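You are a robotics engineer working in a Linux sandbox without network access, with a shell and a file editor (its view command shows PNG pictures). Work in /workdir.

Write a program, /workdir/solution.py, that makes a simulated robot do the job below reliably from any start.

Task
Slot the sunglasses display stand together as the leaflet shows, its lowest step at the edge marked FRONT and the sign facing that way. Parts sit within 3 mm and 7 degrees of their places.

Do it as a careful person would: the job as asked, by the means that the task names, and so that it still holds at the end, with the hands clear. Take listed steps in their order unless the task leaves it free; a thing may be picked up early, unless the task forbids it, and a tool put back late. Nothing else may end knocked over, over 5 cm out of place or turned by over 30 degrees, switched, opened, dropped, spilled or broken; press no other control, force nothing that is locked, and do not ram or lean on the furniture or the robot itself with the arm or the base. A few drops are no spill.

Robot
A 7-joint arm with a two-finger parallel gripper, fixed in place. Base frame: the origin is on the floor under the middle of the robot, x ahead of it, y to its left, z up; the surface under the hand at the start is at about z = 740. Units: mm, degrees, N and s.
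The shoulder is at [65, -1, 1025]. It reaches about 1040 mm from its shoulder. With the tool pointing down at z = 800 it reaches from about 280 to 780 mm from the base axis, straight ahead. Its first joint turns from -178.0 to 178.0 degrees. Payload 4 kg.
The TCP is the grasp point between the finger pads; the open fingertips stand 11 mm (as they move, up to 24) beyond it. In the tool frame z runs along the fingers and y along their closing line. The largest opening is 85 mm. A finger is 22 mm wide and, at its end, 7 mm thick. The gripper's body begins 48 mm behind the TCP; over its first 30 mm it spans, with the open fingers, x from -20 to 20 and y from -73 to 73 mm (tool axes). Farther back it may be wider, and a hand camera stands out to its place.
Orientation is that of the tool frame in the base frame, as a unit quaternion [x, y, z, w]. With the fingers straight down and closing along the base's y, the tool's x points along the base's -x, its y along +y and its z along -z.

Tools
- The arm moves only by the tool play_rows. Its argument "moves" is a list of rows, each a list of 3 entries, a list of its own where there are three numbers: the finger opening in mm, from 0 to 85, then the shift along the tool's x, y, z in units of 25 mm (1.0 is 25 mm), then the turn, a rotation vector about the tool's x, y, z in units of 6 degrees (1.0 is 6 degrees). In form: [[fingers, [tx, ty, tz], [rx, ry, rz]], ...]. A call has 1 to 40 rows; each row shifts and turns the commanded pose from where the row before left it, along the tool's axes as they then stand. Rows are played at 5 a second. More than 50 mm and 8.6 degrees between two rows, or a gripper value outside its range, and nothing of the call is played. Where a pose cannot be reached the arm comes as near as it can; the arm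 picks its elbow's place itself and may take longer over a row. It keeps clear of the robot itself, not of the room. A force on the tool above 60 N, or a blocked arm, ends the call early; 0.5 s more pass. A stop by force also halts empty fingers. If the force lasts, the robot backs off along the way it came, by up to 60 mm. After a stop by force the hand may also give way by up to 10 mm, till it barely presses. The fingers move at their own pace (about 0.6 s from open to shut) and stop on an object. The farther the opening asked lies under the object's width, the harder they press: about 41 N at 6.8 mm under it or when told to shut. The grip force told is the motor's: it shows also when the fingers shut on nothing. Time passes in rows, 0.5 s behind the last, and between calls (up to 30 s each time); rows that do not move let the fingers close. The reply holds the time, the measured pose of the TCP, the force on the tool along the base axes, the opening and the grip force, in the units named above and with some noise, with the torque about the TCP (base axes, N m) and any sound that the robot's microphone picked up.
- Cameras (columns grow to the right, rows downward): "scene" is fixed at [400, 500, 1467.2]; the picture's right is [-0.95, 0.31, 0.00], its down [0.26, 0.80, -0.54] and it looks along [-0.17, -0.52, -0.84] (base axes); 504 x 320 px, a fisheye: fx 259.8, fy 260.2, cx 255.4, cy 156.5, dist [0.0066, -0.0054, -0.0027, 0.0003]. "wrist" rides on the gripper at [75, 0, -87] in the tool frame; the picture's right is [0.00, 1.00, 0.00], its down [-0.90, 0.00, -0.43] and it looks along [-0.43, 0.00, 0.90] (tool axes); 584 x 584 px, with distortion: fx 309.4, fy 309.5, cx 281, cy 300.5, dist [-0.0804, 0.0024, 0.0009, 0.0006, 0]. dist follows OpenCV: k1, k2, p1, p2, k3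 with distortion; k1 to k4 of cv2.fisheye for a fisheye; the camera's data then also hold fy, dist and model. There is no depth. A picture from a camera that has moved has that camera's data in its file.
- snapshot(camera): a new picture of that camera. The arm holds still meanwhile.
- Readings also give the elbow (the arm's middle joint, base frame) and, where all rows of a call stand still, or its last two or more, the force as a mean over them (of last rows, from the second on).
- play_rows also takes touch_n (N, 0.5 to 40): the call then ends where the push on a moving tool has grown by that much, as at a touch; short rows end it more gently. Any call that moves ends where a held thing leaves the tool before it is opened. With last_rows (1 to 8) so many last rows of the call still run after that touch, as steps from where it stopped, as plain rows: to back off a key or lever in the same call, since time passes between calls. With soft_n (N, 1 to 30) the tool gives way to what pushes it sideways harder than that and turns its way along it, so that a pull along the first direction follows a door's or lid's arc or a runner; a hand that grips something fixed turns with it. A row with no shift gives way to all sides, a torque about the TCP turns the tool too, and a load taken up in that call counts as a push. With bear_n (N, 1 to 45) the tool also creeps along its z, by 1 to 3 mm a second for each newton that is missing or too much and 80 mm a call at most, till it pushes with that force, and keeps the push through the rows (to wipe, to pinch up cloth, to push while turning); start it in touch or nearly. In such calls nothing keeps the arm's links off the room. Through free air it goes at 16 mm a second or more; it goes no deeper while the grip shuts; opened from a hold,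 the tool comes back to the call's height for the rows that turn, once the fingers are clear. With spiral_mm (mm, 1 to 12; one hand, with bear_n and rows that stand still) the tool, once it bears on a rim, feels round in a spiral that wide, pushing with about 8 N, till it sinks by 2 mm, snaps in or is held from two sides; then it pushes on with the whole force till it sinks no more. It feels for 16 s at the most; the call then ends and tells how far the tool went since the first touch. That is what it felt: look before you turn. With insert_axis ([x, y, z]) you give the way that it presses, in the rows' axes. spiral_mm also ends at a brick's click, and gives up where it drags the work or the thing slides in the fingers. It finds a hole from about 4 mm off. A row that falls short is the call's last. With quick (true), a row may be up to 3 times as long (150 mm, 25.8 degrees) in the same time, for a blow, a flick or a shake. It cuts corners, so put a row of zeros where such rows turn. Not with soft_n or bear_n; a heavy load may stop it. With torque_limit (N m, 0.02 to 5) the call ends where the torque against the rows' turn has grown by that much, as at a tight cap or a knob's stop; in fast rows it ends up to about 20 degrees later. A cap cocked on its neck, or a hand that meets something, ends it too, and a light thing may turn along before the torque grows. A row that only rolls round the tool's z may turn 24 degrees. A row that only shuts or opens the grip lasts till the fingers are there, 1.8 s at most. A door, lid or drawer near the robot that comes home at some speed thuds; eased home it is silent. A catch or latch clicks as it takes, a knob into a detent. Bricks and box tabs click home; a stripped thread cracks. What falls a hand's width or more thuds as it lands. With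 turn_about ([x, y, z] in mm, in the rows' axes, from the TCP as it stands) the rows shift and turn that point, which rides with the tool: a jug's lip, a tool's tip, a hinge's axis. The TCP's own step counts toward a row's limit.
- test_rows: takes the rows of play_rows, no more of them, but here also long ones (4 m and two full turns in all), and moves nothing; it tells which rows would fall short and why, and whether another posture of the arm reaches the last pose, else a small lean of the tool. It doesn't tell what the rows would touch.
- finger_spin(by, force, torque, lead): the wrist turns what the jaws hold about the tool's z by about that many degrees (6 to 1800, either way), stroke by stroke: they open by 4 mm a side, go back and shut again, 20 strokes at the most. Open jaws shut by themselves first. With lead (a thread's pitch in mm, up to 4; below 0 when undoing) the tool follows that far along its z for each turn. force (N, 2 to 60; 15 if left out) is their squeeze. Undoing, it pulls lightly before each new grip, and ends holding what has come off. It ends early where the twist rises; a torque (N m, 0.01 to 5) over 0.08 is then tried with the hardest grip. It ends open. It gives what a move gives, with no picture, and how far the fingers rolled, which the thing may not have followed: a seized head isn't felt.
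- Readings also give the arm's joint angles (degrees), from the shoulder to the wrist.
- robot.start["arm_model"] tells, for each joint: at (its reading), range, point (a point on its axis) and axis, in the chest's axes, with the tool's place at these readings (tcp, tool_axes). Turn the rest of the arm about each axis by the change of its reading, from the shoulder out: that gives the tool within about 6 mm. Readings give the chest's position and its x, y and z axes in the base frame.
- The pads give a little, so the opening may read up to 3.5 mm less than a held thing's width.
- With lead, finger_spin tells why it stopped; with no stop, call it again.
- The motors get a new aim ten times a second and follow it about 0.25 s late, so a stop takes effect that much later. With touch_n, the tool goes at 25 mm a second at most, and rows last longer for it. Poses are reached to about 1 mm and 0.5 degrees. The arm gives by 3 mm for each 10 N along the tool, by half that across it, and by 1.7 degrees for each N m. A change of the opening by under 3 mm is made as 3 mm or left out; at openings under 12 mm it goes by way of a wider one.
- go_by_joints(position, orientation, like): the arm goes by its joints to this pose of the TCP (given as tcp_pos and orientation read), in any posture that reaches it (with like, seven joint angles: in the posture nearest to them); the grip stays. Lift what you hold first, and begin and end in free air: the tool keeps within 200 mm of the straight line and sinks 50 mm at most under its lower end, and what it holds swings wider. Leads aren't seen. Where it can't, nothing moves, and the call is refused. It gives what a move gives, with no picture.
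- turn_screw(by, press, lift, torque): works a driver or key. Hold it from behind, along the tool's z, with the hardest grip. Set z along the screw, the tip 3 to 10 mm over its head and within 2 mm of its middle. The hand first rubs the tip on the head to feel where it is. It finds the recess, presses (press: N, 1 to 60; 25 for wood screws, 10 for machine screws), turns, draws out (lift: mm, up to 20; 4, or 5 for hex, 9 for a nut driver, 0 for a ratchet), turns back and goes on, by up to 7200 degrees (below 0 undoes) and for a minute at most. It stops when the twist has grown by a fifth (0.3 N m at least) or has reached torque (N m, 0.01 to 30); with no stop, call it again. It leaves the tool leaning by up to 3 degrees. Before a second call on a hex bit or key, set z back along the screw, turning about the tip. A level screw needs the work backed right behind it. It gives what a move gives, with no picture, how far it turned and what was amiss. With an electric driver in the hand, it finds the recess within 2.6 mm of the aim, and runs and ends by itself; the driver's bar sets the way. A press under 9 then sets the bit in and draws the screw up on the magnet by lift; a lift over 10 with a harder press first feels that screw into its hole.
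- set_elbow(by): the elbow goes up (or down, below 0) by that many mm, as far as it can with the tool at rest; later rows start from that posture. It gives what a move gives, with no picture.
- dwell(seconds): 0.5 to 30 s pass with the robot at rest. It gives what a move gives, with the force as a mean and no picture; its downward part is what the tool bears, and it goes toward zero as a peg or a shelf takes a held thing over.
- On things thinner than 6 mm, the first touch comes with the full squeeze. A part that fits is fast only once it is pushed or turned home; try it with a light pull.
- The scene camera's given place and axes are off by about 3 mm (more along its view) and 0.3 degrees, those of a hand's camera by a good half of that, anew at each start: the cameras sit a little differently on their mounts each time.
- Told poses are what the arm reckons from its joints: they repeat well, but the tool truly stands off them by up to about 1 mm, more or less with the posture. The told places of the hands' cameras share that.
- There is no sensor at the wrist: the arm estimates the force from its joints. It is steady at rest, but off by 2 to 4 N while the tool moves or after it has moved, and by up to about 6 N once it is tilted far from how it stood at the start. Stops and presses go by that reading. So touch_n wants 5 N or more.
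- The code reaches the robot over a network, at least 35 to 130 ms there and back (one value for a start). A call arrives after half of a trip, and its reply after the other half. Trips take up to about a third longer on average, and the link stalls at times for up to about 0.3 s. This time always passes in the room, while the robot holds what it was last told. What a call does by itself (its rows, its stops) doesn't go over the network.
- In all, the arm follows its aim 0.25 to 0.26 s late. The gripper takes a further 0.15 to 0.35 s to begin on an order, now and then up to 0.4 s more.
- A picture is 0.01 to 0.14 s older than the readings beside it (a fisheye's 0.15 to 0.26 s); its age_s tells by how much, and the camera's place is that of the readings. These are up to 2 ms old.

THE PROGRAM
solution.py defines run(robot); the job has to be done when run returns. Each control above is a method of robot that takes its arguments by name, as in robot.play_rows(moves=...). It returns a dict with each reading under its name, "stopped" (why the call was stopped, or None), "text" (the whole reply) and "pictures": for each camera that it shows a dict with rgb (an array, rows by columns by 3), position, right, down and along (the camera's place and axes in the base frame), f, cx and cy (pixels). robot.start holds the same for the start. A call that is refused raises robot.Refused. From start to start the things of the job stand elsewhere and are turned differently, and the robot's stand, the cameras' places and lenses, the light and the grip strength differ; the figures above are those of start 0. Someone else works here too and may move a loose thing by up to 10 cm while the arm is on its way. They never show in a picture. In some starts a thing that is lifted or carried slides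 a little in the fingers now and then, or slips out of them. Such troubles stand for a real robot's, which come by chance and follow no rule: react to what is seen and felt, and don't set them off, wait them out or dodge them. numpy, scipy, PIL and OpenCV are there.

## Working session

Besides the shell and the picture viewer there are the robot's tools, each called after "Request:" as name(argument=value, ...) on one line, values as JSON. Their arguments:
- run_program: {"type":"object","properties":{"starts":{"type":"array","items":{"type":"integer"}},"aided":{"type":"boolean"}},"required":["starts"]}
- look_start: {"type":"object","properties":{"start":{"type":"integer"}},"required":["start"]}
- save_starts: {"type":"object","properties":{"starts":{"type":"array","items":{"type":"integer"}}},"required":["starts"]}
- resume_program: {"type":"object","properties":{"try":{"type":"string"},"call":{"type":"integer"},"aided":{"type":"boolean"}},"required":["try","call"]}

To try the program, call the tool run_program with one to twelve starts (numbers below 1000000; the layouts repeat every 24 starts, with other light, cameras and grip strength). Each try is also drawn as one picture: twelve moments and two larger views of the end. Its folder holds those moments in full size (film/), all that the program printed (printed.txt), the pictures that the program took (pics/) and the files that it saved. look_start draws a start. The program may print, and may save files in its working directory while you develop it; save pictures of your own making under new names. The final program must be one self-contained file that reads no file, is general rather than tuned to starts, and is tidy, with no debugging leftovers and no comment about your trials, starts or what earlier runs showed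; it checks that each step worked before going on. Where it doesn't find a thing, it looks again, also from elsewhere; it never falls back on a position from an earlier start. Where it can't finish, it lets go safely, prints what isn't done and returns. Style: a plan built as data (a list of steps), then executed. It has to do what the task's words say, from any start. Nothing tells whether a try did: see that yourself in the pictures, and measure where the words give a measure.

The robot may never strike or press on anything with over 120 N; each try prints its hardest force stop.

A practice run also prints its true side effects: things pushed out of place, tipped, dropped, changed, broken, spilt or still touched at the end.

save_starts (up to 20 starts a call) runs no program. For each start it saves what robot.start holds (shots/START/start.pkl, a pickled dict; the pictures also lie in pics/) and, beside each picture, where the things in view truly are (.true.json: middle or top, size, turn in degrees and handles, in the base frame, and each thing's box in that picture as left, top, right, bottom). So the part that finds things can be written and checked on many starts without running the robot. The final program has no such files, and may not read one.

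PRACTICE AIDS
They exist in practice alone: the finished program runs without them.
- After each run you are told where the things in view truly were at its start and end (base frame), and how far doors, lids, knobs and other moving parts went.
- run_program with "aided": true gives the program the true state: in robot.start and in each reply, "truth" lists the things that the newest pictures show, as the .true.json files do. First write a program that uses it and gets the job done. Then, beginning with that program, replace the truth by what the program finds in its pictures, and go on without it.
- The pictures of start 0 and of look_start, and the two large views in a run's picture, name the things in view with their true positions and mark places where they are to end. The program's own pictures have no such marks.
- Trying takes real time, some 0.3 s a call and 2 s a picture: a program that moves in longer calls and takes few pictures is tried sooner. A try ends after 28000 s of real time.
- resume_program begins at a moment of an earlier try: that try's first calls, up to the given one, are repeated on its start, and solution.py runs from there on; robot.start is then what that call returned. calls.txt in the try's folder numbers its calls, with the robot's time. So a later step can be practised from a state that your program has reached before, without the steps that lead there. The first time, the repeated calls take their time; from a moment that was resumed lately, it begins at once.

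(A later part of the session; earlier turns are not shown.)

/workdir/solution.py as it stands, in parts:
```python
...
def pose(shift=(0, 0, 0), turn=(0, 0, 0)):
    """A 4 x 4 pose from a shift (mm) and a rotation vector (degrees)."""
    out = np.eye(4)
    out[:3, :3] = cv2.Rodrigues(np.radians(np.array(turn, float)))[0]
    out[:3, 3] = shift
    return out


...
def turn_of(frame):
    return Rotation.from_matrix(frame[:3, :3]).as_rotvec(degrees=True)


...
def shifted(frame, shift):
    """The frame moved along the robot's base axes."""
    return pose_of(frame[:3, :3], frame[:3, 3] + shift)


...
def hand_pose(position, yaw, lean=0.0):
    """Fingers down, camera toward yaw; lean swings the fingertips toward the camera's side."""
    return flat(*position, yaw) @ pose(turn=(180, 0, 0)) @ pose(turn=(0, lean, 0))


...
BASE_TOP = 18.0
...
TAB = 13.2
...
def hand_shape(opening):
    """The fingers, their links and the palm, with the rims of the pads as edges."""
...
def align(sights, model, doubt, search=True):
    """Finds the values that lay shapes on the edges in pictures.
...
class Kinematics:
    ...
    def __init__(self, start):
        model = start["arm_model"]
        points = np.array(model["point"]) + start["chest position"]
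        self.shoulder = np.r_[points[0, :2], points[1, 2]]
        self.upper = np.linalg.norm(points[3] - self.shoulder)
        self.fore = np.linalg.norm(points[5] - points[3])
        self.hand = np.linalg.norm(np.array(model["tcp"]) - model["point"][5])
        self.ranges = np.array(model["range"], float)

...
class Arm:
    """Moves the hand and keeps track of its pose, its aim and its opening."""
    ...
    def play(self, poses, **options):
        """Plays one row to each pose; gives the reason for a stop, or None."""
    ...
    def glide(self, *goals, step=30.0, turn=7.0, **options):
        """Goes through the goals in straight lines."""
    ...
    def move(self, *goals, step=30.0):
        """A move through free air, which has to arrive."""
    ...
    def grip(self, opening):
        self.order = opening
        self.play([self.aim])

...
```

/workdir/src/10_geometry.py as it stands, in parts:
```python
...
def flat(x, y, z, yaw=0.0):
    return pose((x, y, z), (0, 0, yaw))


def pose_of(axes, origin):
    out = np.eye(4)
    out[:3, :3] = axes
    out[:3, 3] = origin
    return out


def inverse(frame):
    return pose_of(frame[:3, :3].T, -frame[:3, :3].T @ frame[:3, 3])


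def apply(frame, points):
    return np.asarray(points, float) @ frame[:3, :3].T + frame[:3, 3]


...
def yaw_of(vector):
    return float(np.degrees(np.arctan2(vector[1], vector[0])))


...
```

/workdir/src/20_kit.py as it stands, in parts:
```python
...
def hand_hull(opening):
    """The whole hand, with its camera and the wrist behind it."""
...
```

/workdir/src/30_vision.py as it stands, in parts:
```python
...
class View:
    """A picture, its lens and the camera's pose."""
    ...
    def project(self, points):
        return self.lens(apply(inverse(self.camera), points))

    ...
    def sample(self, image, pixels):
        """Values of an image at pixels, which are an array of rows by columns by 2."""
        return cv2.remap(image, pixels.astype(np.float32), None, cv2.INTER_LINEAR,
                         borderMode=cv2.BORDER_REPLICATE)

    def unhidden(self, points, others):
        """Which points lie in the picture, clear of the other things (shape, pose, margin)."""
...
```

View /workdir/start0/pics/000_scene.png

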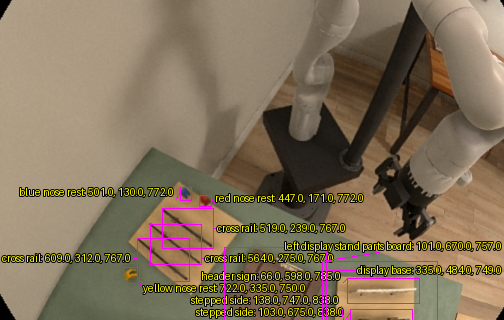

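```bash
cd /workdir; ls runs/009_start22 runs/009_start22/film; cat runs/009_start22/printed.txt | grep -v fit | cut -c1-200 | head -80; cat shots/22/pics/*scene.true.json | head -c 3000
```

```text
runs/009_start22:
calls.txt
film
film.png
pics
printed.txt
shots.pkl
solution.py

runs/009_start22/film:
00_0s.png
01_15s.png
02_28s.png
03_41s.png
04_55s.png
05_68s.png
06_73s.png
07_88s.png
08_99s.png
09_111s.png
10_128s.png
11_140s.png
calib [ 0.64 -0.78 -0.01  0.01  0.09 -0.88 -0.81 -0.14 -0.18 -0.06] 0.976303317535545
at 24.5  err [-0.19  0.36  0.36] [ 0.19  0.02 -0.17] z 912.0 F [-0.9 -2.4  0.6] grip 40.8 0.1 q3 10.2 
shut 25.9  err [-0.31 -0.17  0.41] [0.07 0.03 0.28] z 911.9 F [-0.8 -2.3  1. ] grip 24.8 38.8 q3 10.5 
lift 27.0  err [-0.28  0.2  -0.03] [-0.04  0.02  0.25] z 922.3 F [-1.1 -2.5 -0.5] grip 24.8 38.7 q3 10.2 
lift 28.0  err [-0.53 -0.65  0.18] [-0.06  0.02  0.36] z 932.0 F [-1.5 -3.  -2.6] grip 24.8 38.5 q3 9.9 
lift 28.9  err [-0.78 -0.72  0.04] [-0.06  0.02  0.36] z 942.0 F [-0.1 -3.7 -2.5] grip 24.8 39.0 q3 9.6 
lift 30.1  err [-0.32 -0.31  0.07] [-0.04  0.02  0.25] z 952.2 F [-0.1 -3.3 -1. ] grip 24.8 38.6 q3 9.3 
off [ 1.36  1.85 21.82] [-0.08 -0.48 -0.18]
hover 36.3  err [-0.04 -0.44  0.2 ] [-0.27 -0.13  0.13] z 923.3 F [-1.2 -2.4 -1.5] grip 24.8 39.2 q3 -47.7 
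off [-0.56 -0.27 16.43] [-0.25  0.03 -0.43]
hover 37.2  err [ 0.3  -0.07  0.07] [ 0.09 -0.21 -0.03] z 924.2 F [-1.6 -1.7 -1. ] grip 24.8 38.8 q3 -47.8 
down 39.8 stopped in row 10: the force on the tool changed by as much  err [ 2.21 -0.12 -3.81] [-0.04 -0.27 -0.16] z 911.3 F [ 0.  -1.6 -0.4] grip 24.8 39.1 q3 -47.4 
down 41.1 stopped in row 4: the force on the tool changed by as much a err [ 2.29  0.08 -3.76] [-0.06 -0.25 -0.08] z 911.3 F [-0.1 -1.6 -0.8] grip 24.8 39.0 q3 -47.4 
down 42.4 stopped in row 4: the force on the tool changed by as much a err [ 2.21 -0.02 -3.81] [-0.06 -0.25 -0.08] z 911.3 F [-0.2 -2.1 -1.2] grip 24.8 39.1 q3 -47.4 
open 43.6  err [ 2.29 -0.02 -3.76] [-0.06 -0.25 -0.08] z 911.3 F [-0.4 -1.9 -1.8] grip 40.0 0.0 q3 -47.4 
at 50.5  err [-0.72  0.4   0.52] [-0.14  0.01  0.08] z 911.5 F [ 1.4 -3.2  0.7] grip 40.0 0.1 q3 20.0 
shut 51.6  err [-0.37 -0.61 -0.09] [-0.14  0.01  0.08] z 912.2 F [ 0.9 -3.3 -1. ] grip 24.8 38.6 q3 20.0 
lift 52.6  err [-0.56  0.28  0.04] [-0.25 -0.    0.05] z 922.0 F [ 0.5 -1.7 -1.4] grip 24.8 38.7 q3 20.1 
lift 53.5  err [ 0.23 -0.19 -0.11] [-0.25 -0.    0.05] z 932.5 F [-1.5 -2.  -1.7] grip 24.8 38.6 q3 20.0 
lift 54.7  err [ 0.49 -0.15 -0.19] [-0.25 -0.    0.05] z 942.7 F [ 0.  -2.7 -2. ] grip 24.8 38.5 q3 20.1 
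lift 55.9  err [-0.25 -0.14  0.32] [-0.25 -0.    0.05] z 951.9 F [-1.2 -2.7 -2.1] grip 24.8 37.9 q3 20.1 
off [ 1.45  1.97 22.4 ] [-0.08 -0.58  0.34]
hover 62.8  err [0.2  0.45 0.52] [ 0.   -0.13 -0.27] z 922.4 F [-0.6 -1.  -1.6] grip 24.8 38.9 q3 -26.4 
off [ 1.03 -0.69 16.38] [-0.33 -0.33  0.23]
hover 63.6  err [ 0.01  0.44 -0.35] [-0.1   0.07 -0.22] z 923.2 F [-0.6 -1.5 -2.4] grip 24.8 39.2 q3 -26.6 
down 66.4 stopped in row 10: the force on the tool changed by as much  err [ 1.   -0.69 -0.56] [ 0.11  0.16 -0.2 ] z 906.6 F [-2.  -1.3 -0.5] grip 24.8 39.1 q3 -26.5 
open 67.7  err [ 1.   -0.69 -0.56] [ 0.11  0.16 -0.2 ] z 906.6 F [-1.2 -1.3 -0.9] grip 40.0 0.0 q3 -26.5 
at 74.2  err [0.2  0.34 0.23] [0.25 0.11 0.06] z 780.0 F [-0.2 -3.2  0. ] grip 18.0 0.1 q3 -14.8 
shut 75.8  err [ 0.2   0.34 -0.07] [0.25 0.11 0.06] z 780.3 F [-0.4 -3.6  0.3] grip 6.0 37.5 q3 -14.8 
lift 76.9  err [ 0.55 -0.54 -0.49] [0.21 0.09 0.05] z 800.8 F [ 1.1 -3.3 -0.5] grip 6.0 37.3 q3 -15.8 
off [ 0.8   0.33 40.64] [-0.06 -0.31  0.09]
hover 82.4  err [-0.12 -0.46 -0.12] [-0.02  0.22 -0.08] z 832.3 F [ 0.7 -2.4 -0.6] grip 6.0 37.1 q3 -21.2 
off [ 0.07 -0.44 33.97] [ 0.02  0.31 -0.02]
hover 83.3  err [-0.28 -0.21 -0.14] [0.05 0.19 0.09] z 832.5 F [ 0.7 -2.4 -0.7] grip 6.0 37.2 q3 -21.2 
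down 87.5 stopped in row 18: the force on the tool changed by as much  err [-0.11 -0.17 -4.76] [ 0.06 -0.09  0.1 ] z 803.1 F [-0.8 -3.3  0.5] grip 6.0 37.4 q3 -19.2 
down 88.8 stopped in row 3: the force on the tool changed by as much a err [-0.11 -0.07 -4.76] [ 0.06 -0.09  0.1 ] z 803.1 F [ 0.2 -2.9  1. ] grip 6.0 37.4 q3 -19.3 
down 90.0 stopped in row 3: the force on the tool changed by as much a err [-0.11  0.03 -4.76] [ 0.06 -0.09  0.1 ] z 803.1 F [-0.7 -2.4  0.4] grip 6.0 37.5 q3 -19.3 
open 91.2  err [-0.11  0.03 -4.76] [ 0.06 -0.09  0.1 ] z 803.1 F [-0.6 -2.4  0. ] grip 18.0 0.0 q3 -19.3 
at 98.6  err [-0.12 -0.41  0.36] [0.09 0.06 0.12] z 779.8 F [-0.5 -3.3 -1. ] grip 18.0 0.0 q3 -16.3 
shut 99.8  err [-0.03 -0.   -0.34] [0.09 0.06 0.12] z 780.5 F [ 0.  -3.2 -1.7] grip 6.0 37.0 q3 -16.3 
lift 101.0  err [ 0.41 -0.24 -0.12] [0.08 0.05 0.1 ] z 800.3 F [ 2.  -3.2 -4.9] grip 6.0 37.2 q3 -17.0 
off [ 0.02  0.94 41.52] [0.02 0.08 0.12]
hover 106.3  err [ 0.55 -0.66  0.07] [-0.02  0.06 -0.11] z 867.7 F [-0.1 -4.1 -2.5] grip 6.0 37.4 q3 -21.5 
off [-0.69 -0.97 33.92] [0.04 0.03 0.13]
hover 107.2  err [ 0.57 -0.84  0.24] [-0.03  0.16 -0.11] z 867.5 F [-0.1 -4.2 -2.4] grip 6.0 36.9 q3 -21.5 
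down 111.3 stopped in row 17: the force on the tool changed by as much  err [-0.02 -0.5  -3.52] [-0.04  0.03 -0.13] z 837.3 F [-1.7 -1.  -1.8] grip 6.0 37.8 q3 -20.4 
down 112.5 stopped in row 3: the force on the tool changed by as much a err [-0.02 -0.5  -3.52] [-0.04  0.03 -0.13] z 837.3 F [-2.1 -1.3 -1.7] grip 6.0 37.7 q3 -20.4 
down 113.7 stopped in row 3: the force on the tool changed by as much a err [-0.02 -0.5  -3.52] [-0.04  0.03 -0.13] z 837.3 F [-1.9 -2.1 -1.4] grip 6.0 37.2 q3 -20.4 
open 114.9  err [-0.02 -0.6  -3.52] [-0.04  0.03 -0.13] z 837.3 F [-1.9 -1.9 -1.7] grip 18.0 0.0 q3 -20.4 
at 122.2  err [ 0.08 -0.4   0.95] [ 0.16 -0.02  0.13] z 779.3 F [ 1.5 -3.4 -0.7] grip 18.0 0.0 q3 -17.2 
shut 123.3  err [ 0.48 -0.38  0.15] [ 0.16 -0.02  0.13] z 780.1 F [ 0.7 -3.4 -0.9] grip 6.0 37.4 q3 -17.2 
lift 124.5  err [-0.27 -0.52 -0.13] [ 0.14 -0.01  0.11] z 800.4 F [ 1.8 -2.5 -2.7] grip 6.0 37.9 q3 -17.7 
off [-0.59 -0.29 42.24] [ 0.13  0.27 -0.07]
hover 129.4  err [-0.12 -0.56 -0.2 ] [-0.11  0.23  0.06] z 906.2 F [-0.1 -3.  -0.8] grip 6.0 37.3 q3 -21.3 
off [-0.23 -1.16 34.2 ] [ 0.12  0.17 -0.12]
hover 130.4  err [-0.3  -0.18  0.34] [-0.1   0.15  0.1 ] z 905.6 F [ 1.  -2.9 -1. ] grip 6.0 37.6 q3 -21.3 
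down 134.6 stopped in row 18: the force on the tool changed by as much  err [-0.35 -0.63 -3.2 ] [-0.12  0.01  0.28] z 875.2 F [-0.5 -0.5  1.1] grip 6.0 37.0 q3 -20.6 
down 136.0 stopped in row 3: the force on the tool changed by as much a err [-0.25 -0.43 -3.2 ] [-0.12  0.01  0.28] z 875.2 F [-0.4 -0.8  0.9] grip 6.0 37.3 q3 -20.6 
down 137.2 stopped in row 3: the force on the tool changed by as much a err [-0.25 -0.43 -3.2 ] [-0.12  0.01  0.28] z 875.2 F [-1.1 -0.9  0.7] grip 6.0 37.9 q3 -20.6 
open 138.5  err [-0.25 -0.43 -3.2 ] [-0.12  0.01  0.28] z 875.2 F [-0.7 -0.9  0.1] grip 18.0 0.1 q3 -20.6 
{"time_s": 0.0, "things": [{"name": "stepped side", "centre": [523.0, 451.0, 838.0], "size": [6.0, 156.0, 172.0], "yaw": -167.0, "tilt": 0, "foot_top_z": [752.0, 923.0], "box": [348, 253, 422, 310]}, {"name": "stepped side", "centre": [601.0, 468.0, 838.0], "size": [6.0, 156.0, 172.0], "yaw": -167.0, "tilt": 0, "foot_top_z": [752.0, 923.0], "box": [342, 234, 409, 288]}, {"name": "cross rail", "centre": [472.0, -206.0, 767.0], "size": [184.0, 6.0, 30.0], "yaw": -87.0, "tilt": 0, "foot_top_z": [752.0, 782.0]}, {"name": "red nose rest", "centre": [435.0, -132.0, 772.0], "size": [22.0, 20.0, 40.0], "yaw": 30.0, "tilt": 0, "foot_top_z": [752.0, 792.0]}, {"name": "cross rail", "centre": [530.0, -203.0, 767.0], "size": [184.0, 6.0, 30.0], "yaw": -87.0, "tilt": 0, "foot_top_z": [752.0, 782.0], "box": [521, 284, 529, 296]}, {"name": "yellow nose rest", "centre": [364.0, -136.0, 772.0], "size": [22.0, 20.0, 40.0], "yaw": -120.0, "tilt": 0, "foot_top_z": [752.0, 792.0]}, {"name": "cross rail", "centre": [588.0, -201.0, 767.0], "size": [184.0, 6.0, 30.0], "yaw": -87.0, "tilt": 0, "foot_top_z": [752.0, 782.0], "box": [513, 266, 534, 290]}, {"name": "blue nose rest", "centre": [557.0, -183.0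, 772.0], "size": [22.0, 20.0, 40.0], "yaw": -75.0, "tilt": 0, "foot_top_z": [752.0, 792.0], "box": [527, 279, 531, 285]}, {"name": "header sign", "centre": [440.0, 432.0, 785.0], "size": [184.0, 6.0, 66.0], "yaw": -77.0, "tilt": 0, "foot_top_z": [752.0, 818.0], "box": [349, 303, 426, 339]}, {"name": "display base", "centre": [529.0, 55.0, 749.0], "size": [210.0, 176.0, 18.0], "yaw": -90.0, "tilt": 0, "foot_top_z": [740.0, 758.0], "box": [429, 246, 539, 362]}, {"name": "display stand leaflet", "centre": [837.0, 126.0, 873.0], "size": [420.0, 193.0, 265.0], "yaw": -90.0, "tilt": 0, "foot_top_z": [740.0, 1005.0], "box": [383, 167, 504, 288]}, {"name": "left display stand parts board", "centre": [518.0, 449.0, 757.0], "size": [250.0, 250.0, 34.0], "yaw": -77.0, "tilt": 0, "foot_top_z": [740.0, 774.0], "box": [313, 257, 451, 362]}, {"name": "right display stand parts board", "centre": [492.0, -205.0, 751.0], "size": [250.0, 250.0, 22.0], "yaw": -87.0, "tilt": 0, "foot_top_z": [740.0, 762.0], "box": [488, 262, 535, 328]}]}
```

```bash
cd /workdir; cat > dev/t.py <<'E'
from lib import *
for s in range(24):
    T={}
    for f in glob.glob(f'/workdir/shots/{s}/pics/*.true.json'):
        for t in json.load(open(f))['things']: T[(t['name'],tuple(t['centre']))]=t
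    T=list(T.values())
    b=[t for t in T if t['name']=='display base']
    p=[t for t in T if t['name'].startswith('right')]
    line=f"{s:2d} B {b[0]['centre'][:2] if b else None} {b[0]['yaw'] if b else None} P {p[0]['centre'][:2] if p else None} {p[0]['yaw'] if p else None} |"
    for t in T:
        if 'rest' in t['name']:
            c=np.array(t['centre'])
            loc=apply(inverse(flat(*p[0]['centre'][:2],740,p[0]['yaw'])),c) if p else c
            line+=f" {t['name'][0]} ({loc[0]:.0f},{loc[1]:.0f},{loc[2]:.0f}) t{t['tilt']} y{t['yaw']:.0f} r{np.hypot(c[0]-60,c[1]):.0f};"
    print(line)
E
python3 dev/t.py
```

```text
 0 B [335.0, 484.0] -45.0 P None None | r (447,171,772) t0 y33 r423; y (722,335,750) t109 y13 r742; b (501,130,772) t0 y-53 r460;
 1 B [441.0, 448.0] -45.0 P [627.0, 223.0] -63.0 | r (-59,-70,32) t0 y-49 r537; y (-29,67,32) t0 y-165 r674; b (-17,-110,32) t0 y166 r498;
 2 B [335.0, 484.0] -45.0 P [523.0, 248.0] -30.0 | r (-63,-67,32) t0 y-179 r435; y (-105,-57,32) t0 y-149 r426; b (52,-119,32) t0 y-85 r465;
 3 B [371.0, 519.0] -45.0 P [561.0, 328.0] -49.0 | r (94,-51,32) t0 y-141 r570; y (190,-117,10) t109 y-32 r548; b (52,-89,32) t0 y-65 r521;
 4 B [335.0, 413.0] -45.0 P None None | r (340,190,750) t109 y-108 r338; y (492,30,772) t0 y160 r433; b (436,167,772) t0 y-116 r411;
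 5 B [477.0, 413.0] -45.0 P [653.0, 194.0] -45.0 | r (136,-195,10) t109 y143 r552; y (-119,154,10) t90 y153 r729; b (-118,5,32) t0 y68 r585;
 6 B [406.0, 413.0] -45.0 P None None | r (575,-36,750) t109 y74 r516; y (451,232,772) t0 y174 r455; b (516,337,750) t90 y-132 r567;
 7 B [406.0, 342.0] -45.0 P [598.0, 122.0] -50.0 | r (-148,-63,10) t90 y-119 r440; y (74,-152,10) t90 y-88 r470; b (-45,-179,10) t90 y174 r374;
 8 B [477.0, 413.0] -45.0 P [702.0, 173.0] -51.0 | r (63,-190,10) t109 y33 r534; y (-110,-69,32) t0 y170 r562; b (26,-89,32) t0 y52 r597;
 9 B None None P None None | r (548,116,772) t0 y-169 r502; y (630,82,772) t0 y-15 r576; b (616,310,772) t0 y-60 r637;
10 B [406.0, 484.0] -45.0 P [622.0, 252.0] -58.0 | r (53,-49,32) t0 y-44 r577; y (101,-71,32) t0 y98 r570; b (84,-123,32) t0 y16 r515;
11 B [406.0, 413.0] -45.0 P [582.0, 201.0] -49.0 | r (-83,-108,32) t0 y-176 r432; y (45,-153,10) t90 y130 r441; b (-116,-10,32) t0 y50 r521;
12 B [335.0, 484.0] -45.0 P None None | r (659,394,750) t109 y-100 r717; y (676,329,750) t109 y-151 r698; b (451,416,751) t90 y141 r571;
13 B None None P [539.0, 284.0] -51.0 | r (-62,-109,32) t0 y36 r442; y (18,-115,32) t0 y132 r447; b (-157,16,10) t109 y-26 r572;
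14 B [441.0, 448.0] -45.0 P None None | r (576,183,772) t0 y-95 r547; y (717,377,751) t104 y-155 r757; b (573,15,750) t109 y11 r513;
15 B [335.0, 484.0] -45.0 P None None | r (390,222,772) t0 y115 r398; y (500,403,750) t90 y65 r597; b (523,100,772) t0 y104 r474;
16 B [406.0, 413.0] -45.0 P [580.0, 187.0] -39.0 | r (-187,-91,10) t109 y-55 r394; y (-23,-102,32) t0 y-66 r455; b (159,47,10) t90 y-104 r684;
17 B None None P None None | r (564,-22,750) t109 y138 r504; y (319,-294,750) t109 y40 r392; b (428,-268,772) t0 y100 r455;
18 B None None P [563.0, 256.0] -55.0 | r (26,-99,32) t0 y73 r472; y (-29,-147,10) t90 y131 r415; b (4,-59,32) t0 y-69 r507;
19 B [371.0, 448.0] -45.0 P [560.0, 222.0] -41.0 | r (78,-117,32) t0 y-63 r489; y (-74,170,10) t109 y113 r684; b (27,-105,32) t0 y10 r468;
20 B None None P None None | r (626,118,772) t0 y92 r578; y (625,204,772) t0 y65 r601; b (664,44,772) t0 y-159 r606;
21 B [579.0, 105.0] -90.0 P [573.0, -196.0] -90.0 | r (98,-54,32) t0 y76 r545; y (77,-195,10) t109 y162 r419; b (-55,-70,32) t0 y-143 r465;
22 B [529.0, 55.0] -90.0 P [492.0, -205.0] -87.0 | r (-76,-53,32) t0 y30 r398; y (-76,-124,32) t0 y-120 r333; b (-19,66,32) t0 y-75 r530;
23 B [441.0, 448.0] -45.0 P None None | r (757,378,750) t90 y-167 r793; y (494,193,772) t0 y-140 r475; b (552,83,750) t90 y157 r499;
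```

View /workdir/runs/009_start22/film.png

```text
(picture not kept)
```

```bash
cd /workdir; tail -5 runs/009_start22/calls.txt | cut -c1-200; cat > dev/exp2.py <<'E'
import pickle
np.set_printoptions(precision=2,suppress=True,linewidth=170)
SHOTS=[]
def handof(v,m=2): return (hand_shape(round(v.opening)),v.tool,m)
def fitpart(shape,place,vs,doubt,others=[],search=True,pivot=None):
    c=pose(shape.middle if pivot is None else pivot)
    f=lambda x: place@c@pose(x[:3],x[3:6])@inverse(c)
    m=align([(v,shape,[handof(v)]+others) for v in vs],lambda x:[inverse(v.camera)@f(x) for v in vs],doubt,search)
    print('  fit',m.values,round(m.points),round(m.share,2))
    return f(m.values),m
def run(robot):
    try: main(robot)
    finally: pickle.dump(SHOTS,open('shots.pkl','wb'))
def main(robot):
    print(list(robot.start))
    st=dict(robot.start); st.update(robot.dwell(seconds=.5)); st['arm_model']=ARM_MODEL; robot.start=st
    a=Arm(robot); a.correction=pose([0.09,-0.88,-0.81],[-0.14,-0.18,-0.06])
    def look(tag):
        v=a.look(); SHOTS.append(dict(tag=tag,rgb=v.rgb.astype('u1'),camera=v.camera,tool=v.tool,opening=v.opening)); return v
    def truth():
        print([(t['name'][-8:],t['centre'],t['foot_top_z'],t['tilt']) for t in robot.snapshot(camera='wrist')['truth'] if t['name'][-4:] in('side','rail','rest','sign')])
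    def show(t,ref=None):
        e=inverse(a.aim if ref is None else ref)@a.tool
        print(t,a.reading['clock'],(a.reading['stopped'] or '')[:60],'err',e[:3,3],turn_of(e),'z',a.tool[2,3],'F',a.force,'grip',a.opening,a.reading['finger_force'],'q3',a.angles[2],a.reading.get('sound',''))
    B=flat(529,55,740,-90)@pose((.64,-.78,0))
    a.grip(0); truth()
    def press(p,yaw):
        G=B@hand_pose(np.array(p)+(0,0,24),yaw)
        a.move(shifted(a.aim,(0,0,1000-a.aim[2,3])),shifted(G,(0,0,1000-G[2,3])),shifted(G,(0,0,10)))
        a.glide(shifted(G,(0,0,-8)),step=2,touch_n=6); show('touch',G)
        for n in (10,30):
            a.play([a.aim]*8,bear_n=n); show(f'bear {n}',G); 
        print(a.reading['text'][-400:])
        a.move(shifted(G,(0,0,8)),step=5)
        a.glide(shifted(G,(0,0,-8)),step=2,touch_n=6); show('touch',G)
        a.move(shifted(G,(0,0,40)))
    press((-70,-56,BASE_TOP-TAB+53.5),180)
    press((70,-56,BASE_TOP-TAB+53.5),180)
    press((0,32,BASE_TOP-TAB+129.5-8),90)
    press((70,58,BASE_TOP-TAB+171.5),180)
    truth()
E
python3 - <<'E'
import pickle
s=pickle.load(open('/workdir/shots/22/start.pkl','rb'))
import json,numpy as np
open('/workdir/dev/armmodel.py','w').write('ARM_MODEL='+repr(s['arm_model'])+'\n')
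print(s['arm_model'])
E
cat src/*.py dev/armmodel.py dev/exp2.py > solution.py
```

```text
92 137.2 s play_rows
93 137.3 s snapshot
94 138.5 s play_rows
95 140.0 s play_rows
96 140.1 s snapshot
{'at': [-13.23, 32.13, -49.03, 80.59, 24.25, 78.2, 143.67], 'range': [[-175.0, 175.0], [-126.0, 126.0], [-175.0, 175.0], [2.0, 145.0], [-175.0, 175.0], [-117.0, 117.0], [-175.0, 175.0]], 'point': [[60.0, 0.0, -128.4], [58.8, -5.2, 0.0], [166.2, -37.1, 178.2], [272.1, -57.7, 358.9], [433.4, 68.2, 318.6], [516.8, 129.8, 296.8], [516.6, 129.8, 129.4]], 'axis': [[0.0, 0.0, 1.0], [0.2289, 0.9734, 0.0], [-0.5177, 0.1217, -0.8468], [-0.4724, 0.7846, 0.4016], [-0.7883, -0.5799, 0.2056], [-0.5926, 0.8055, -0.0004], [0.0006, 0.0009, 1.0]], 'slides': [False, False, False, False, False, False, False], 'tcp': [516.6, 129.6, -12.7], 'tool_axes': [[-1.0, -0.0002, 0.0006], [-0.0002, 1.0, -0.0009], [-0.0006, -0.0009, -1.0]]}
```

Request:
resume_program(try="009_start22", call=95, aided=true)

```text
start 22: the program crashed; ended at 153 s after 8 calls; force stops 0; side effects: display rail is still touched; picture: runs/010_start22/film.png
truly, at the start (base frame, mm): stepped side middle [523.0, 451.0, 838.0], turned -167.0 degrees; stepped side middle [601.0, 468.0, 838.0], turned -167.0 degrees; cross rail middle [472.0, -206.0, 767.0], turned -87.0 degrees; red nose rest middle [435.0, -132.0, 772.0], turned 30.0 degrees; cross rail middle [530.0, -203.0, 767.0], turned -87.0 degrees; yellow nose rest middle [364.0, -136.0, 772.0], turned -120.0 degrees; cross rail middle [588.0, -201.0, 767.0], turned -87.0 degrees; blue nose rest middle [557.0, -183.0, 772.0], turned -75.0 degrees; header sign middle [440.0, 432.0, 785.0], turned -77.0 degrees; display base middle [529.0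, 55.0, 749.0], turned -90.0 degrees; display stand leaflet middle [837.0, 126.0, 873.0], turned -90.0 degrees; left display stand parts board middle [518.0, 449.0, 757.0], turned -77.0 degrees; right display stand parts board middle [492.0, -205.0, 751.0], turned -87.0 degrees
truly, at the end (base frame, mm): stepped side middle [529.0, 125.0, 832.0], turned -90.0 degrees; stepped side middle [529.0, -15.0, 832.0], turned -90.0 degrees; cross rail middle [473.0, 55.0, 786.0], turned -90.0 degrees; cross rail middle [517.0, 55.0, 824.0], turned -90.0 degrees; cross rail middle [560.0, 55.0, 862.0], turned -90.0 degrees; blue nose rest middle [558.0, -182.0, 772.0], turned -75.0 degrees; header sign middle [440.0, 432.0, 785.0], turned -77.0 degrees; display base middle [529.0, 55.0, 749.0], turned -90.0 degrees; left display stand parts board middle [518.0, 449.0, 757.0], turned -77.0 degrees; right display stand parts board middle [492.0, -205.0, 751.0], turned -87.0 degrees; display stand leaflet middle [837.0, 126.0, 873.0], turned -90.0 degrees
['stopped', 'text', 'clock', 'tcp_pos', 'orientation', 'force', 'ft_torque', 'grip_width', 'finger_force', 'joint angles', 'elbow', "joints allow a turn about the tool's z of", 'chest position', 'chest axes', 'truth', 'pictures', 'arm_model']
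[('ped side', [529.0, 125.0, 832.0], [747.0, 918.0], 0), ('ped side', [529.0, -15.0, 832.0], [747.0, 918.0], 0), ('oss rail', [473.0, 54.0, 786.0], [771.0, 801.0], 0), ('ose rest', [436.0, -131.0, 772.0], [752.0, 792.0], 0), ('oss rail', [516.0, 55.0, 824.0], [809.0, 839.0], 0), ('ose rest', [365.0, -136.0, 772.0], [752.0, 792.0], 0), ('oss rail', [560.0, 55.0, 862.0], [847.0, 877.0], 0), ('ose rest', [558.0, -182.0, 772.0], [752.0, 792.0], 0), ('der sign', [440.0, 432.0, 785.0], [752.0, 818.0], 0)]
touch 147.6 stopped in row 8: the force on the tool changed by as much a err [-0.76  0.18 -2.4 ] [ 0.08  0.08 -0.32] z 824.7 F [-1.  -2.8 -2.4] grip 0.0 28.9 q3 -20.2 
bear 10 149.7  err [-0.06  0.08 -2.2 ] [-0.08  0.08 -0.32] z 824.5 F [-2.2 -3.2  8. ] grip 0.0 29.2 q3 -20.2 
bear 30 151.9  err [ 0.34  0.38 -1.7 ] [-0.32  0.   -0.16] z 824.0 F [-5.7 -4.9 28.5] grip 0.0 28.7 q3 -20.0 
 0.002, 0.002]
force: [-5.7, -4.9, 28.5]
mean force: [-6.05, -4.48, 27.41]
ft_torque: [0.39, 0.03, -0.12]
grip_width: 0.0
finger_force: 28.7
joint angles: [3.0, 35.2, -20.0, 106.9, 17.8, 40.5, 57.0]
elbow: [301.1, 7.2, 1370.1]
joints allow a turn about the tool's z of: [310.0, -160.0]
chest position: [-0.3, -0.3, 1024.7]
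chest axes: [[1.0, 0.0, 0.0006], [0.0, 1.0, 0.0002], [-0.0006, -0.0002, 1.0]]
Traceback (most recent call last):
  File "solution.py", line 639, in run
    try: main(robot)
         ~~~~^^^^^^^
  File "solution.py", line 664, in main
    press((-70,-56,BASE_TOP-TAB+53.5),180)
    ~~~~~^^^^^^^^^^^^^^^^^^^^^^^^^^^^^^^^^
  File "solution.py", line 661, in press
    a.move(shifted(G,(0,0,8)),step=5)
    ~~~~~~^^^^^^^^^^^^^^^^^^^^^^^^^^^
  File "solution.py", line 610, in move
    raise Trouble(f"the hand did not arrive ({stopped or 'out of reach'})")
<run_path>.Trouble: the hand did not arrive (out of reach)
```

```bash
cd /workdir; python3 - <<'E'
s=open('dev/exp2.py').read()
s=s.replace("""        for n in (10,30):
            a.play([a.aim]*8,bear_n=n); show(f'bear {n}',G); 
        print(a.reading['text'][-400:])
""","""        T=a.aim
        for n in (4,8,13):
            a.glide(shifted(T,(0,0,-n)),shifted(T,(0,0,-n)),shifted(T,(0,0,-n)),step=2); show(f'press {n}',G); 
""").replace("    print(list(robot.start))\n","")
open('dev/exp2.py','w').write(s)
E
cat src/*.py dev/armmodel.py dev/exp2.py > solution.py
```

```text
(no output)
```

Request:
resume_program(try="009_start22", call=95, aided=true)

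```text
start 22: the program ran to its end; ended at 201 s after 36 calls; force stops 0; side effects: none; picture: runs/011_start22/film.png
truly, at the start (base frame, mm): stepped side middle [523.0, 451.0, 838.0], turned -167.0 degrees; stepped side middle [601.0, 468.0, 838.0], turned -167.0 degrees; cross rail middle [472.0, -206.0, 767.0], turned -87.0 degrees; red nose rest middle [435.0, -132.0, 772.0], turned 30.0 degrees; cross rail middle [530.0, -203.0, 767.0], turned -87.0 degrees; yellow nose rest middle [364.0, -136.0, 772.0], turned -120.0 degrees; cross rail middle [588.0, -201.0, 767.0], turned -87.0 degrees; blue nose rest middle [557.0, -183.0, 772.0], turned -75.0 degrees; header sign middle [440.0, 432.0, 785.0], turned -77.0 degrees; display base middle [529.0, 55.0, 749.0], turned -90.0 degrees; display stand leaflet middle [837.0, 126.0, 873.0], turned -90.0 degrees; left display stand parts board middle [518.0, 449.0, 757.0], turned -77.0 degrees; right display stand parts board middle [492.0, -205.0, 751.0], turned -87.0 degrees
truly, at the end (base frame, mm): stepped side middle [529.0, 125.0, 832.0], turned -90.0 degrees; stepped side middle [529.0, -15.0, 832.0], turned -90.0 degrees; cross rail middle [473.0, 54.0, 786.0], turned -90.0 degrees; red nose rest middle [436.0, -131.0, 772.0], turned 30.0 degrees; cross rail middle [517.0, 55.0, 824.0], turned -90.0 degrees; yellow nose rest middle [365.0, -136.0, 772.0], turned -120.0 degrees; cross rail middle [561.0, 55.0, 862.0], turned -90.0 degrees; blue nose rest middle [558.0, -182.0, 772.0], turned -75.0 degrees; header sign middle [440.0, 432.0, 785.0], turned -77.0 degrees; display base middle [529.0, 55.0, 749.0], turned -90.0 degrees; right display stand parts board middle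 [492.0, -205.0, 751.0], turned -87.0 degrees; display stand leaflet middle [837.0, 126.0, 873.0], turned -90.0 degrees
 
touch 161.6 stopped in row 6: the force on the tool changed by as much a err [-0.66  0.28 -2.3 ] [ 0.08  0.08 -0.32] z 824.6 F [ 0.  -3.7 -0.4] grip 0.0 29.1 q3 -17.8 
press 4 162.9  err [-0.76  0.18 -2.1 ] [-0.08  0.08 -0.32] z 824.4 F [-1.2 -3.4  7.7] grip 0.0 29.4 q3 -17.8 
press 8 164.3  err [-0.36  0.58 -2.  ] [-0.16  0.   -0.32] z 824.3 F [-2.8 -4.  15. ] grip 0.0 28.9 q3 -17.7 
press 13 165.8  err [-0.26  1.18 -1.9 ] [-0.16  0.   -0.4 ] z 824.2 F [-6.8 -2.8 26.6] grip 0.0 28.8 q3 -17.7 
touch 169.1 stopped in row 7: the force on the tool changed by as much a err [-0.66  0.18 -2.3 ] [0.   0.16 0.16] z 824.6 F [ 0.  -1.7 -1.5] grip 0.0 29.2 q3 -17.7 
touch 177.0 stopped in row 7: the force on the tool changed by as much a err [-0.22 -0.14 -2.3 ] [ 0.11 -0.23 -0.11] z 892.6 F [-0.7 -2.6  0. ] grip 0.0 31.3 q3 -3.3 
press 4 178.6  err [-0.12 -0.14 -2.2 ] [ 0.11 -0.11 -0.11] z 892.5 F [-2.6 -2.6  6.5] grip 0.0 29.4 q3 -3.3 
press 8 179.9  err [-0.12 -0.04 -2.2 ] [ 0.11  0.   -0.11] z 892.5 F [-5.2 -2.3 13.5] grip 0.0 29.0 q3 -3.3 
press 13 181.5  err [-0.12 -0.14 -2.1 ] [ 0.11  0.11 -0.11] z 892.4 F [-7.9 -2.5 22. ] grip 0.0 29.0 q3 -3.3 
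touch 184.6 stopped in row 6: the force on the tool changed by as much a err [-0.22 -0.24 -2.2 ] [ 0.11 -0.23 -0.11] z 892.5 F [ 0.4 -4.5 -1. ] grip 0.0 31.6 q3 -3.3 
touch 191.8 stopped in row 7: the force on the tool changed by as much a err [-0.36  0.38 -1.  ] [-0.08  0.08 -0.  ] z 941.3 F [ 0.6 -2.3 -0.5] grip 0.0 31.5 q3 -22.2 
press 4 193.1  err [-0.46  0.28 -1.  ] [-0.41  0.08 -0.  ] z 941.3 F [ 0.8 -2.3  5.6] grip 0.0 30.8 q3 -22.2 
press 8 194.7  err [-0.26  0.28 -0.9 ] [-0.41 -0.08 -0.  ] z 941.2 F [-1.  -2.5 12. ] grip 0.0 28.2 q3 -22.2 
press 13 196.3  err [ 0.04  1.18 -1.2 ] [-0.65  0.   -0.  ] z 941.5 F [-2.5 -2.2 19.9] grip 0.0 28.4 q3 -22.2 
touch 199.8 stopped in row 7: the force on the tool changed by as much a err [-0.46  0.08 -1.2 ] [-0.08  0.08 -0.  ] z 941.5 F [ 1.2 -4.2  0.9] grip 0.0 31.2 q3 -22.2 
[('ped side', [529.0, 125.0, 832.0], [747.0, 918.0], 0), ('ped side', [529.0, -15.0, 832.0], [747.0, 918.0], 0), ('oss rail', [473.0, 54.0, 786.0], [771.0, 801.0], 0), ('ose rest', [436.0, -131.0, 772.0], [752.0, 792.0], 0), ('oss rail', [517.0, 55.0, 824.0], [809.0, 839.0], 0), ('ose rest', [365.0, -136.0, 772.0], [752.0, 792.0], 0), ('oss rail', [561.0, 55.0, 862.0], [847.0, 877.0], 0), ('ose rest', [558.0, -182.0, 772.0], [752.0, 792.0], 0), ('der sign', [440.0, 432.0, 785.0], [752.0, 818.0], 0)]
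```

```bash
cd /workdir; cat >> dev/lib.py <<'E'
def startof(s): return pickle.load(open(f'/workdir/shots/{s}/start.pkl','rb'))
def truthof(s):
    T={}
    for f in glob.glob(f'/workdir/shots/{s}/pics/*.true.json'):
        for t in json.load(open(f))['things']: T[(t['name'],tuple(t['centre']))]=t
    return list(T.values())
def startview(s):
    st=startof(s); return View(st['pictures']['wrist'],pose_of(Rotation.from_quat(st['orientation']).as_matrix(),st['tcp_pos']),85.)
E
cat > dev/t.py <<'E'
from lib import *
for s in range(24):
    T=truthof(s); st=startof(s)
    b=[t for t in T if t['name']=='display base']
    p=np.array(st['tcp_pos'])
    line=f"{s:2d} tcp bear {yaw_of(p-(60,0,0)):.0f} r {np.hypot(p[0]-60,p[1]):.0f} z {p[2]:.0f}"
    if b:
        B=flat(*b[0]['centre'][:2],740,b[0]['yaw']); I=inverse(B)
        line+=f" | tcp {apply(I,p)[:2].round()} sh {apply(I,(60,0,0))[:2].round()}"
        for t in T:
            if 'leaflet' in t['name'] or 'board' in t['name']: line+=f" {t['name'][:4]} {apply(I,t['centre'])[:2].round()} {t['yaw']-b[0]['yaw']:.0f}"
    print(line, [t['name'] for t in T if not any(k in t['name'] for k in ('rest','rail','side','board','leaflet','base','sign'))])
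E
python3 dev/t.py
```

```text
 0 tcp bear 84 r 434 z 1039 | tcp [-125. -199.] sh [ 148. -537.] left [-297.  -34.] 19 []
 1 tcp bear 36 r 427 z 1078 | tcp [ 112. -164.] sh [  47. -586.] righ [291. -28.] -18 []
 2 tcp bear 49 r 419 z 999 | tcp [ 116. -119.] sh [ 148. -537.] righ [300. -34.] 15 []
 3 tcp bear 63 r 429 z 1052 | tcp [  18. -178.] sh [ 147. -587.] righ [269.  -1.] -4 []
 4 tcp bear 78 r 444 z 1022 | tcp [-145. -115.] sh [  98. -486.] left [-363.    4.] -7 []
 5 tcp bear 30 r 491 z 1004 | tcp [ 121. -112.] sh [  -3. -587.] righ [279. -30.] 0 disp [ 57. 297.] 12 []
 6 tcp bear 93 r 459 z 992 | tcp [-292. -228.] sh [  47. -537.] left [-391.  -33.] -6 []
 7 tcp bear 42 r 435 z 1035 | tcp [ 20. -52.] sh [  -3. -486.] righ [291. -20.] -5 disp [-105.  293.] 3 left [-301.    9.] -10 []
 8 tcp bear 31 r 491 z 1043 | tcp [ 112. -109.] sh [  -3. -587.] righ [329. -11.] -6 []
 9 tcp bear 95 r 377 z 1086 []
10 tcp bear 42 r 414 z 1075 | tcp [ 116. -174.] sh [  98. -587.] righ [317. -11.] -13 []
11 tcp bear 41 r 420 z 1091 | tcp [  76. -118.] sh [  47. -537.] righ [274. -25.] -4 []
12 tcp bear 76 r 442 z 991 | tcp [ -81. -159.] sh [ 148. -537.] left [-356.  -28.] 22 []
13 tcp bear 10 r 401 z 1025 []
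14 tcp bear 77 r 443 z 1038 | tcp [-188. -211.] sh [  47. -586.] left [-378.  -37.] 16 []
15 tcp bear 90 r 456 z 998 | tcp [-172. -212.] sh [ 148. -537.] left [-318.  -23.] 16 []
16 tcp bear 50 r 390 z 1043 | tcp [  11. -149.] sh [  47. -537.] righ [283. -37.] 6 []
17 tcp bear 60 r 408 z 1064 []
18 tcp bear 15 r 373 z 1091 []
19 tcp bear 39 r 495 z 1068 | tcp [150. -44.] sh [  97. -537.] righ [293. -26.] 4 disp [ 10. 308.] -11 []
20 tcp bear 86 r 451 z 1049 []
21 tcp bear -13 r 434 z 1022 | tcp [203. -96.] sh [ 105. -519.] righ [301.  -6.] 0 []
22 tcp bear 16 r 475 z 1012 | tcp [-75. -12.] sh [  55. -469.] disp [-71. 308.] 0 left [-394.  -11.] 13 righ [260. -37.] 3 []
23 tcp bear 65 r 431 z 1000 | tcp [-102. -181.] sh [  47. -586.] left [-377.  -39.] 21 []
```

View /workdir/dev/wrist_a.png

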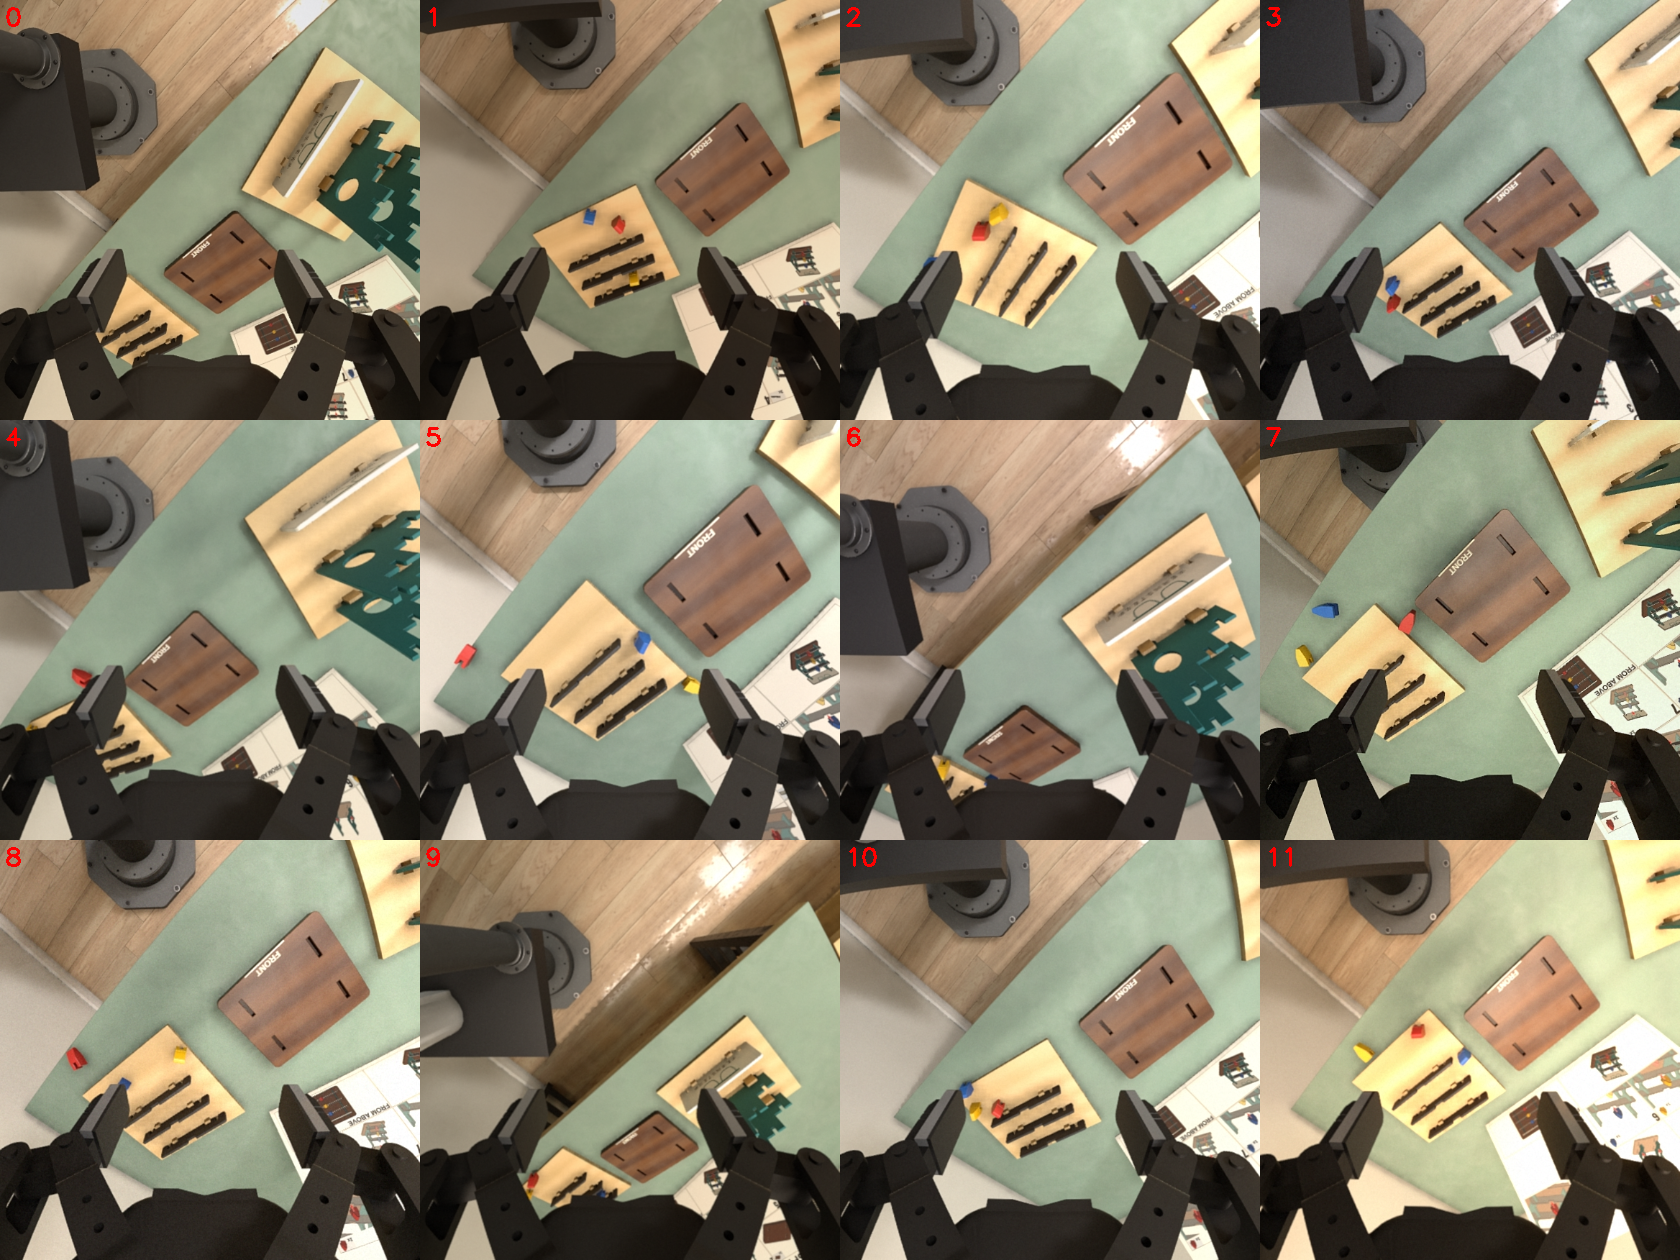

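```bash
cd /workdir; cat > dev/t.py <<'E'
from lib import *
def table_colour(rgb):
    p=rgb[::4,::4].reshape(-1,3); g=p[(p[:,1]>p[:,0]*1.03)&(p[:,1]>p[:,2]*1.03)&(p[:,1]>60)&(p[:,0]>.7*p[:,1])]
    return np.median(g,0)
acc={}
for s in range(24):
    v=startview(s); T=truthof(s); tc=table_colour(v.rgb)
    hand=[(hand_hull(85).__class__([],hand_shape(85).solids),v.tool,4)]
    out=f'{s} {tc}'
    for t in T:
        n=t['name']; c=np.array(t['centre']); F=flat(c[0],c[1],740,t['yaw'])
        if n=='display base': P=apply(F,[(x,y,18) for x in (-50,-20,20,50) for y in (-50,0,50)])
        elif 'right' in n: P=apply(F,[(x,y,12) for x in (-110,0,110) for y in (-110,-70)])
        elif 'rest' in n: P=c[None]
        elif 'side' in n: P=c[None]+[(0,0,20)]; P=apply(flat(*c,t['yaw']),[(0,0,-40),(0,-55,40),(0,55,-60)])
        else: continue
        P=P[v.unhidden(P,hand)]
        if len(P):
            col=np.median(v.sample(v.rgb,v.project(P)[None])[0],0)
            q=np.log((col+4)/(tc+4)); acc.setdefault(n,[]).append((q[0]-q[1],q[1]-q[2],q[1]))
    if s%3==0: print(out)
for n,a in acc.items():
    a=np.array(a); print(n,len(a),'rg',np.percentile(a[:,0],[0,15,50,85,100]),'gb',np.percentile(a[:,1],[0,15,50,85,100]),'g',np.percentile(a[:,2],[0,15,50,85,100]))
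E
python3 dev/t.py
```

```text
0 [150. 160. 131.]
3 [156. 173. 156.]
6 [157. 173. 157.]
9 [169. 181. 151.]
12 [142. 157. 139.]
15 [159. 173. 150.]
18 [136. 152. 134.]
21 [130. 143. 127.]
stepped side 28 rg [-0.51 -0.46 -0.25 -0.08  0.23] gb [-0.05  0.01  0.08  0.12  0.22] g [-1.19 -0.91 -0.81 -0.66 -0.28]
display base 18 rg [0.27 0.34 0.36 0.4  0.43] gb [-0.    0.02  0.08  0.11  0.12] g [-0.75 -0.62 -0.49 -0.38 -0.31]
red nose rest 14 rg [0.92 1.05 1.22 1.3  1.33] gb [-0.08 -0.01  0.1   0.22  0.25] g [-1.35 -1.22 -1.03 -0.6  -0.49]
yellow nose rest 11 rg [0.07 0.22 0.31 0.37 0.39] gb [0.49 0.73 1.2  1.6  2.5 ] g [-0.23 -0.08  0.17  0.22  0.29]
blue nose rest 11 rg [-0.56 -0.43 -0.31 -0.22 -0.04] gb [-0.66 -0.62 -0.59 -0.56 -0.48] g [-0.75 -0.69 -0.58 -0.46 -0.36]
right display stand parts board 14 rg [0.06 0.22 0.27 0.28 0.29] gb [0.15 0.17 0.18 0.19 0.19] g [-0.02  0.12  0.19  0.23  0.28]
```

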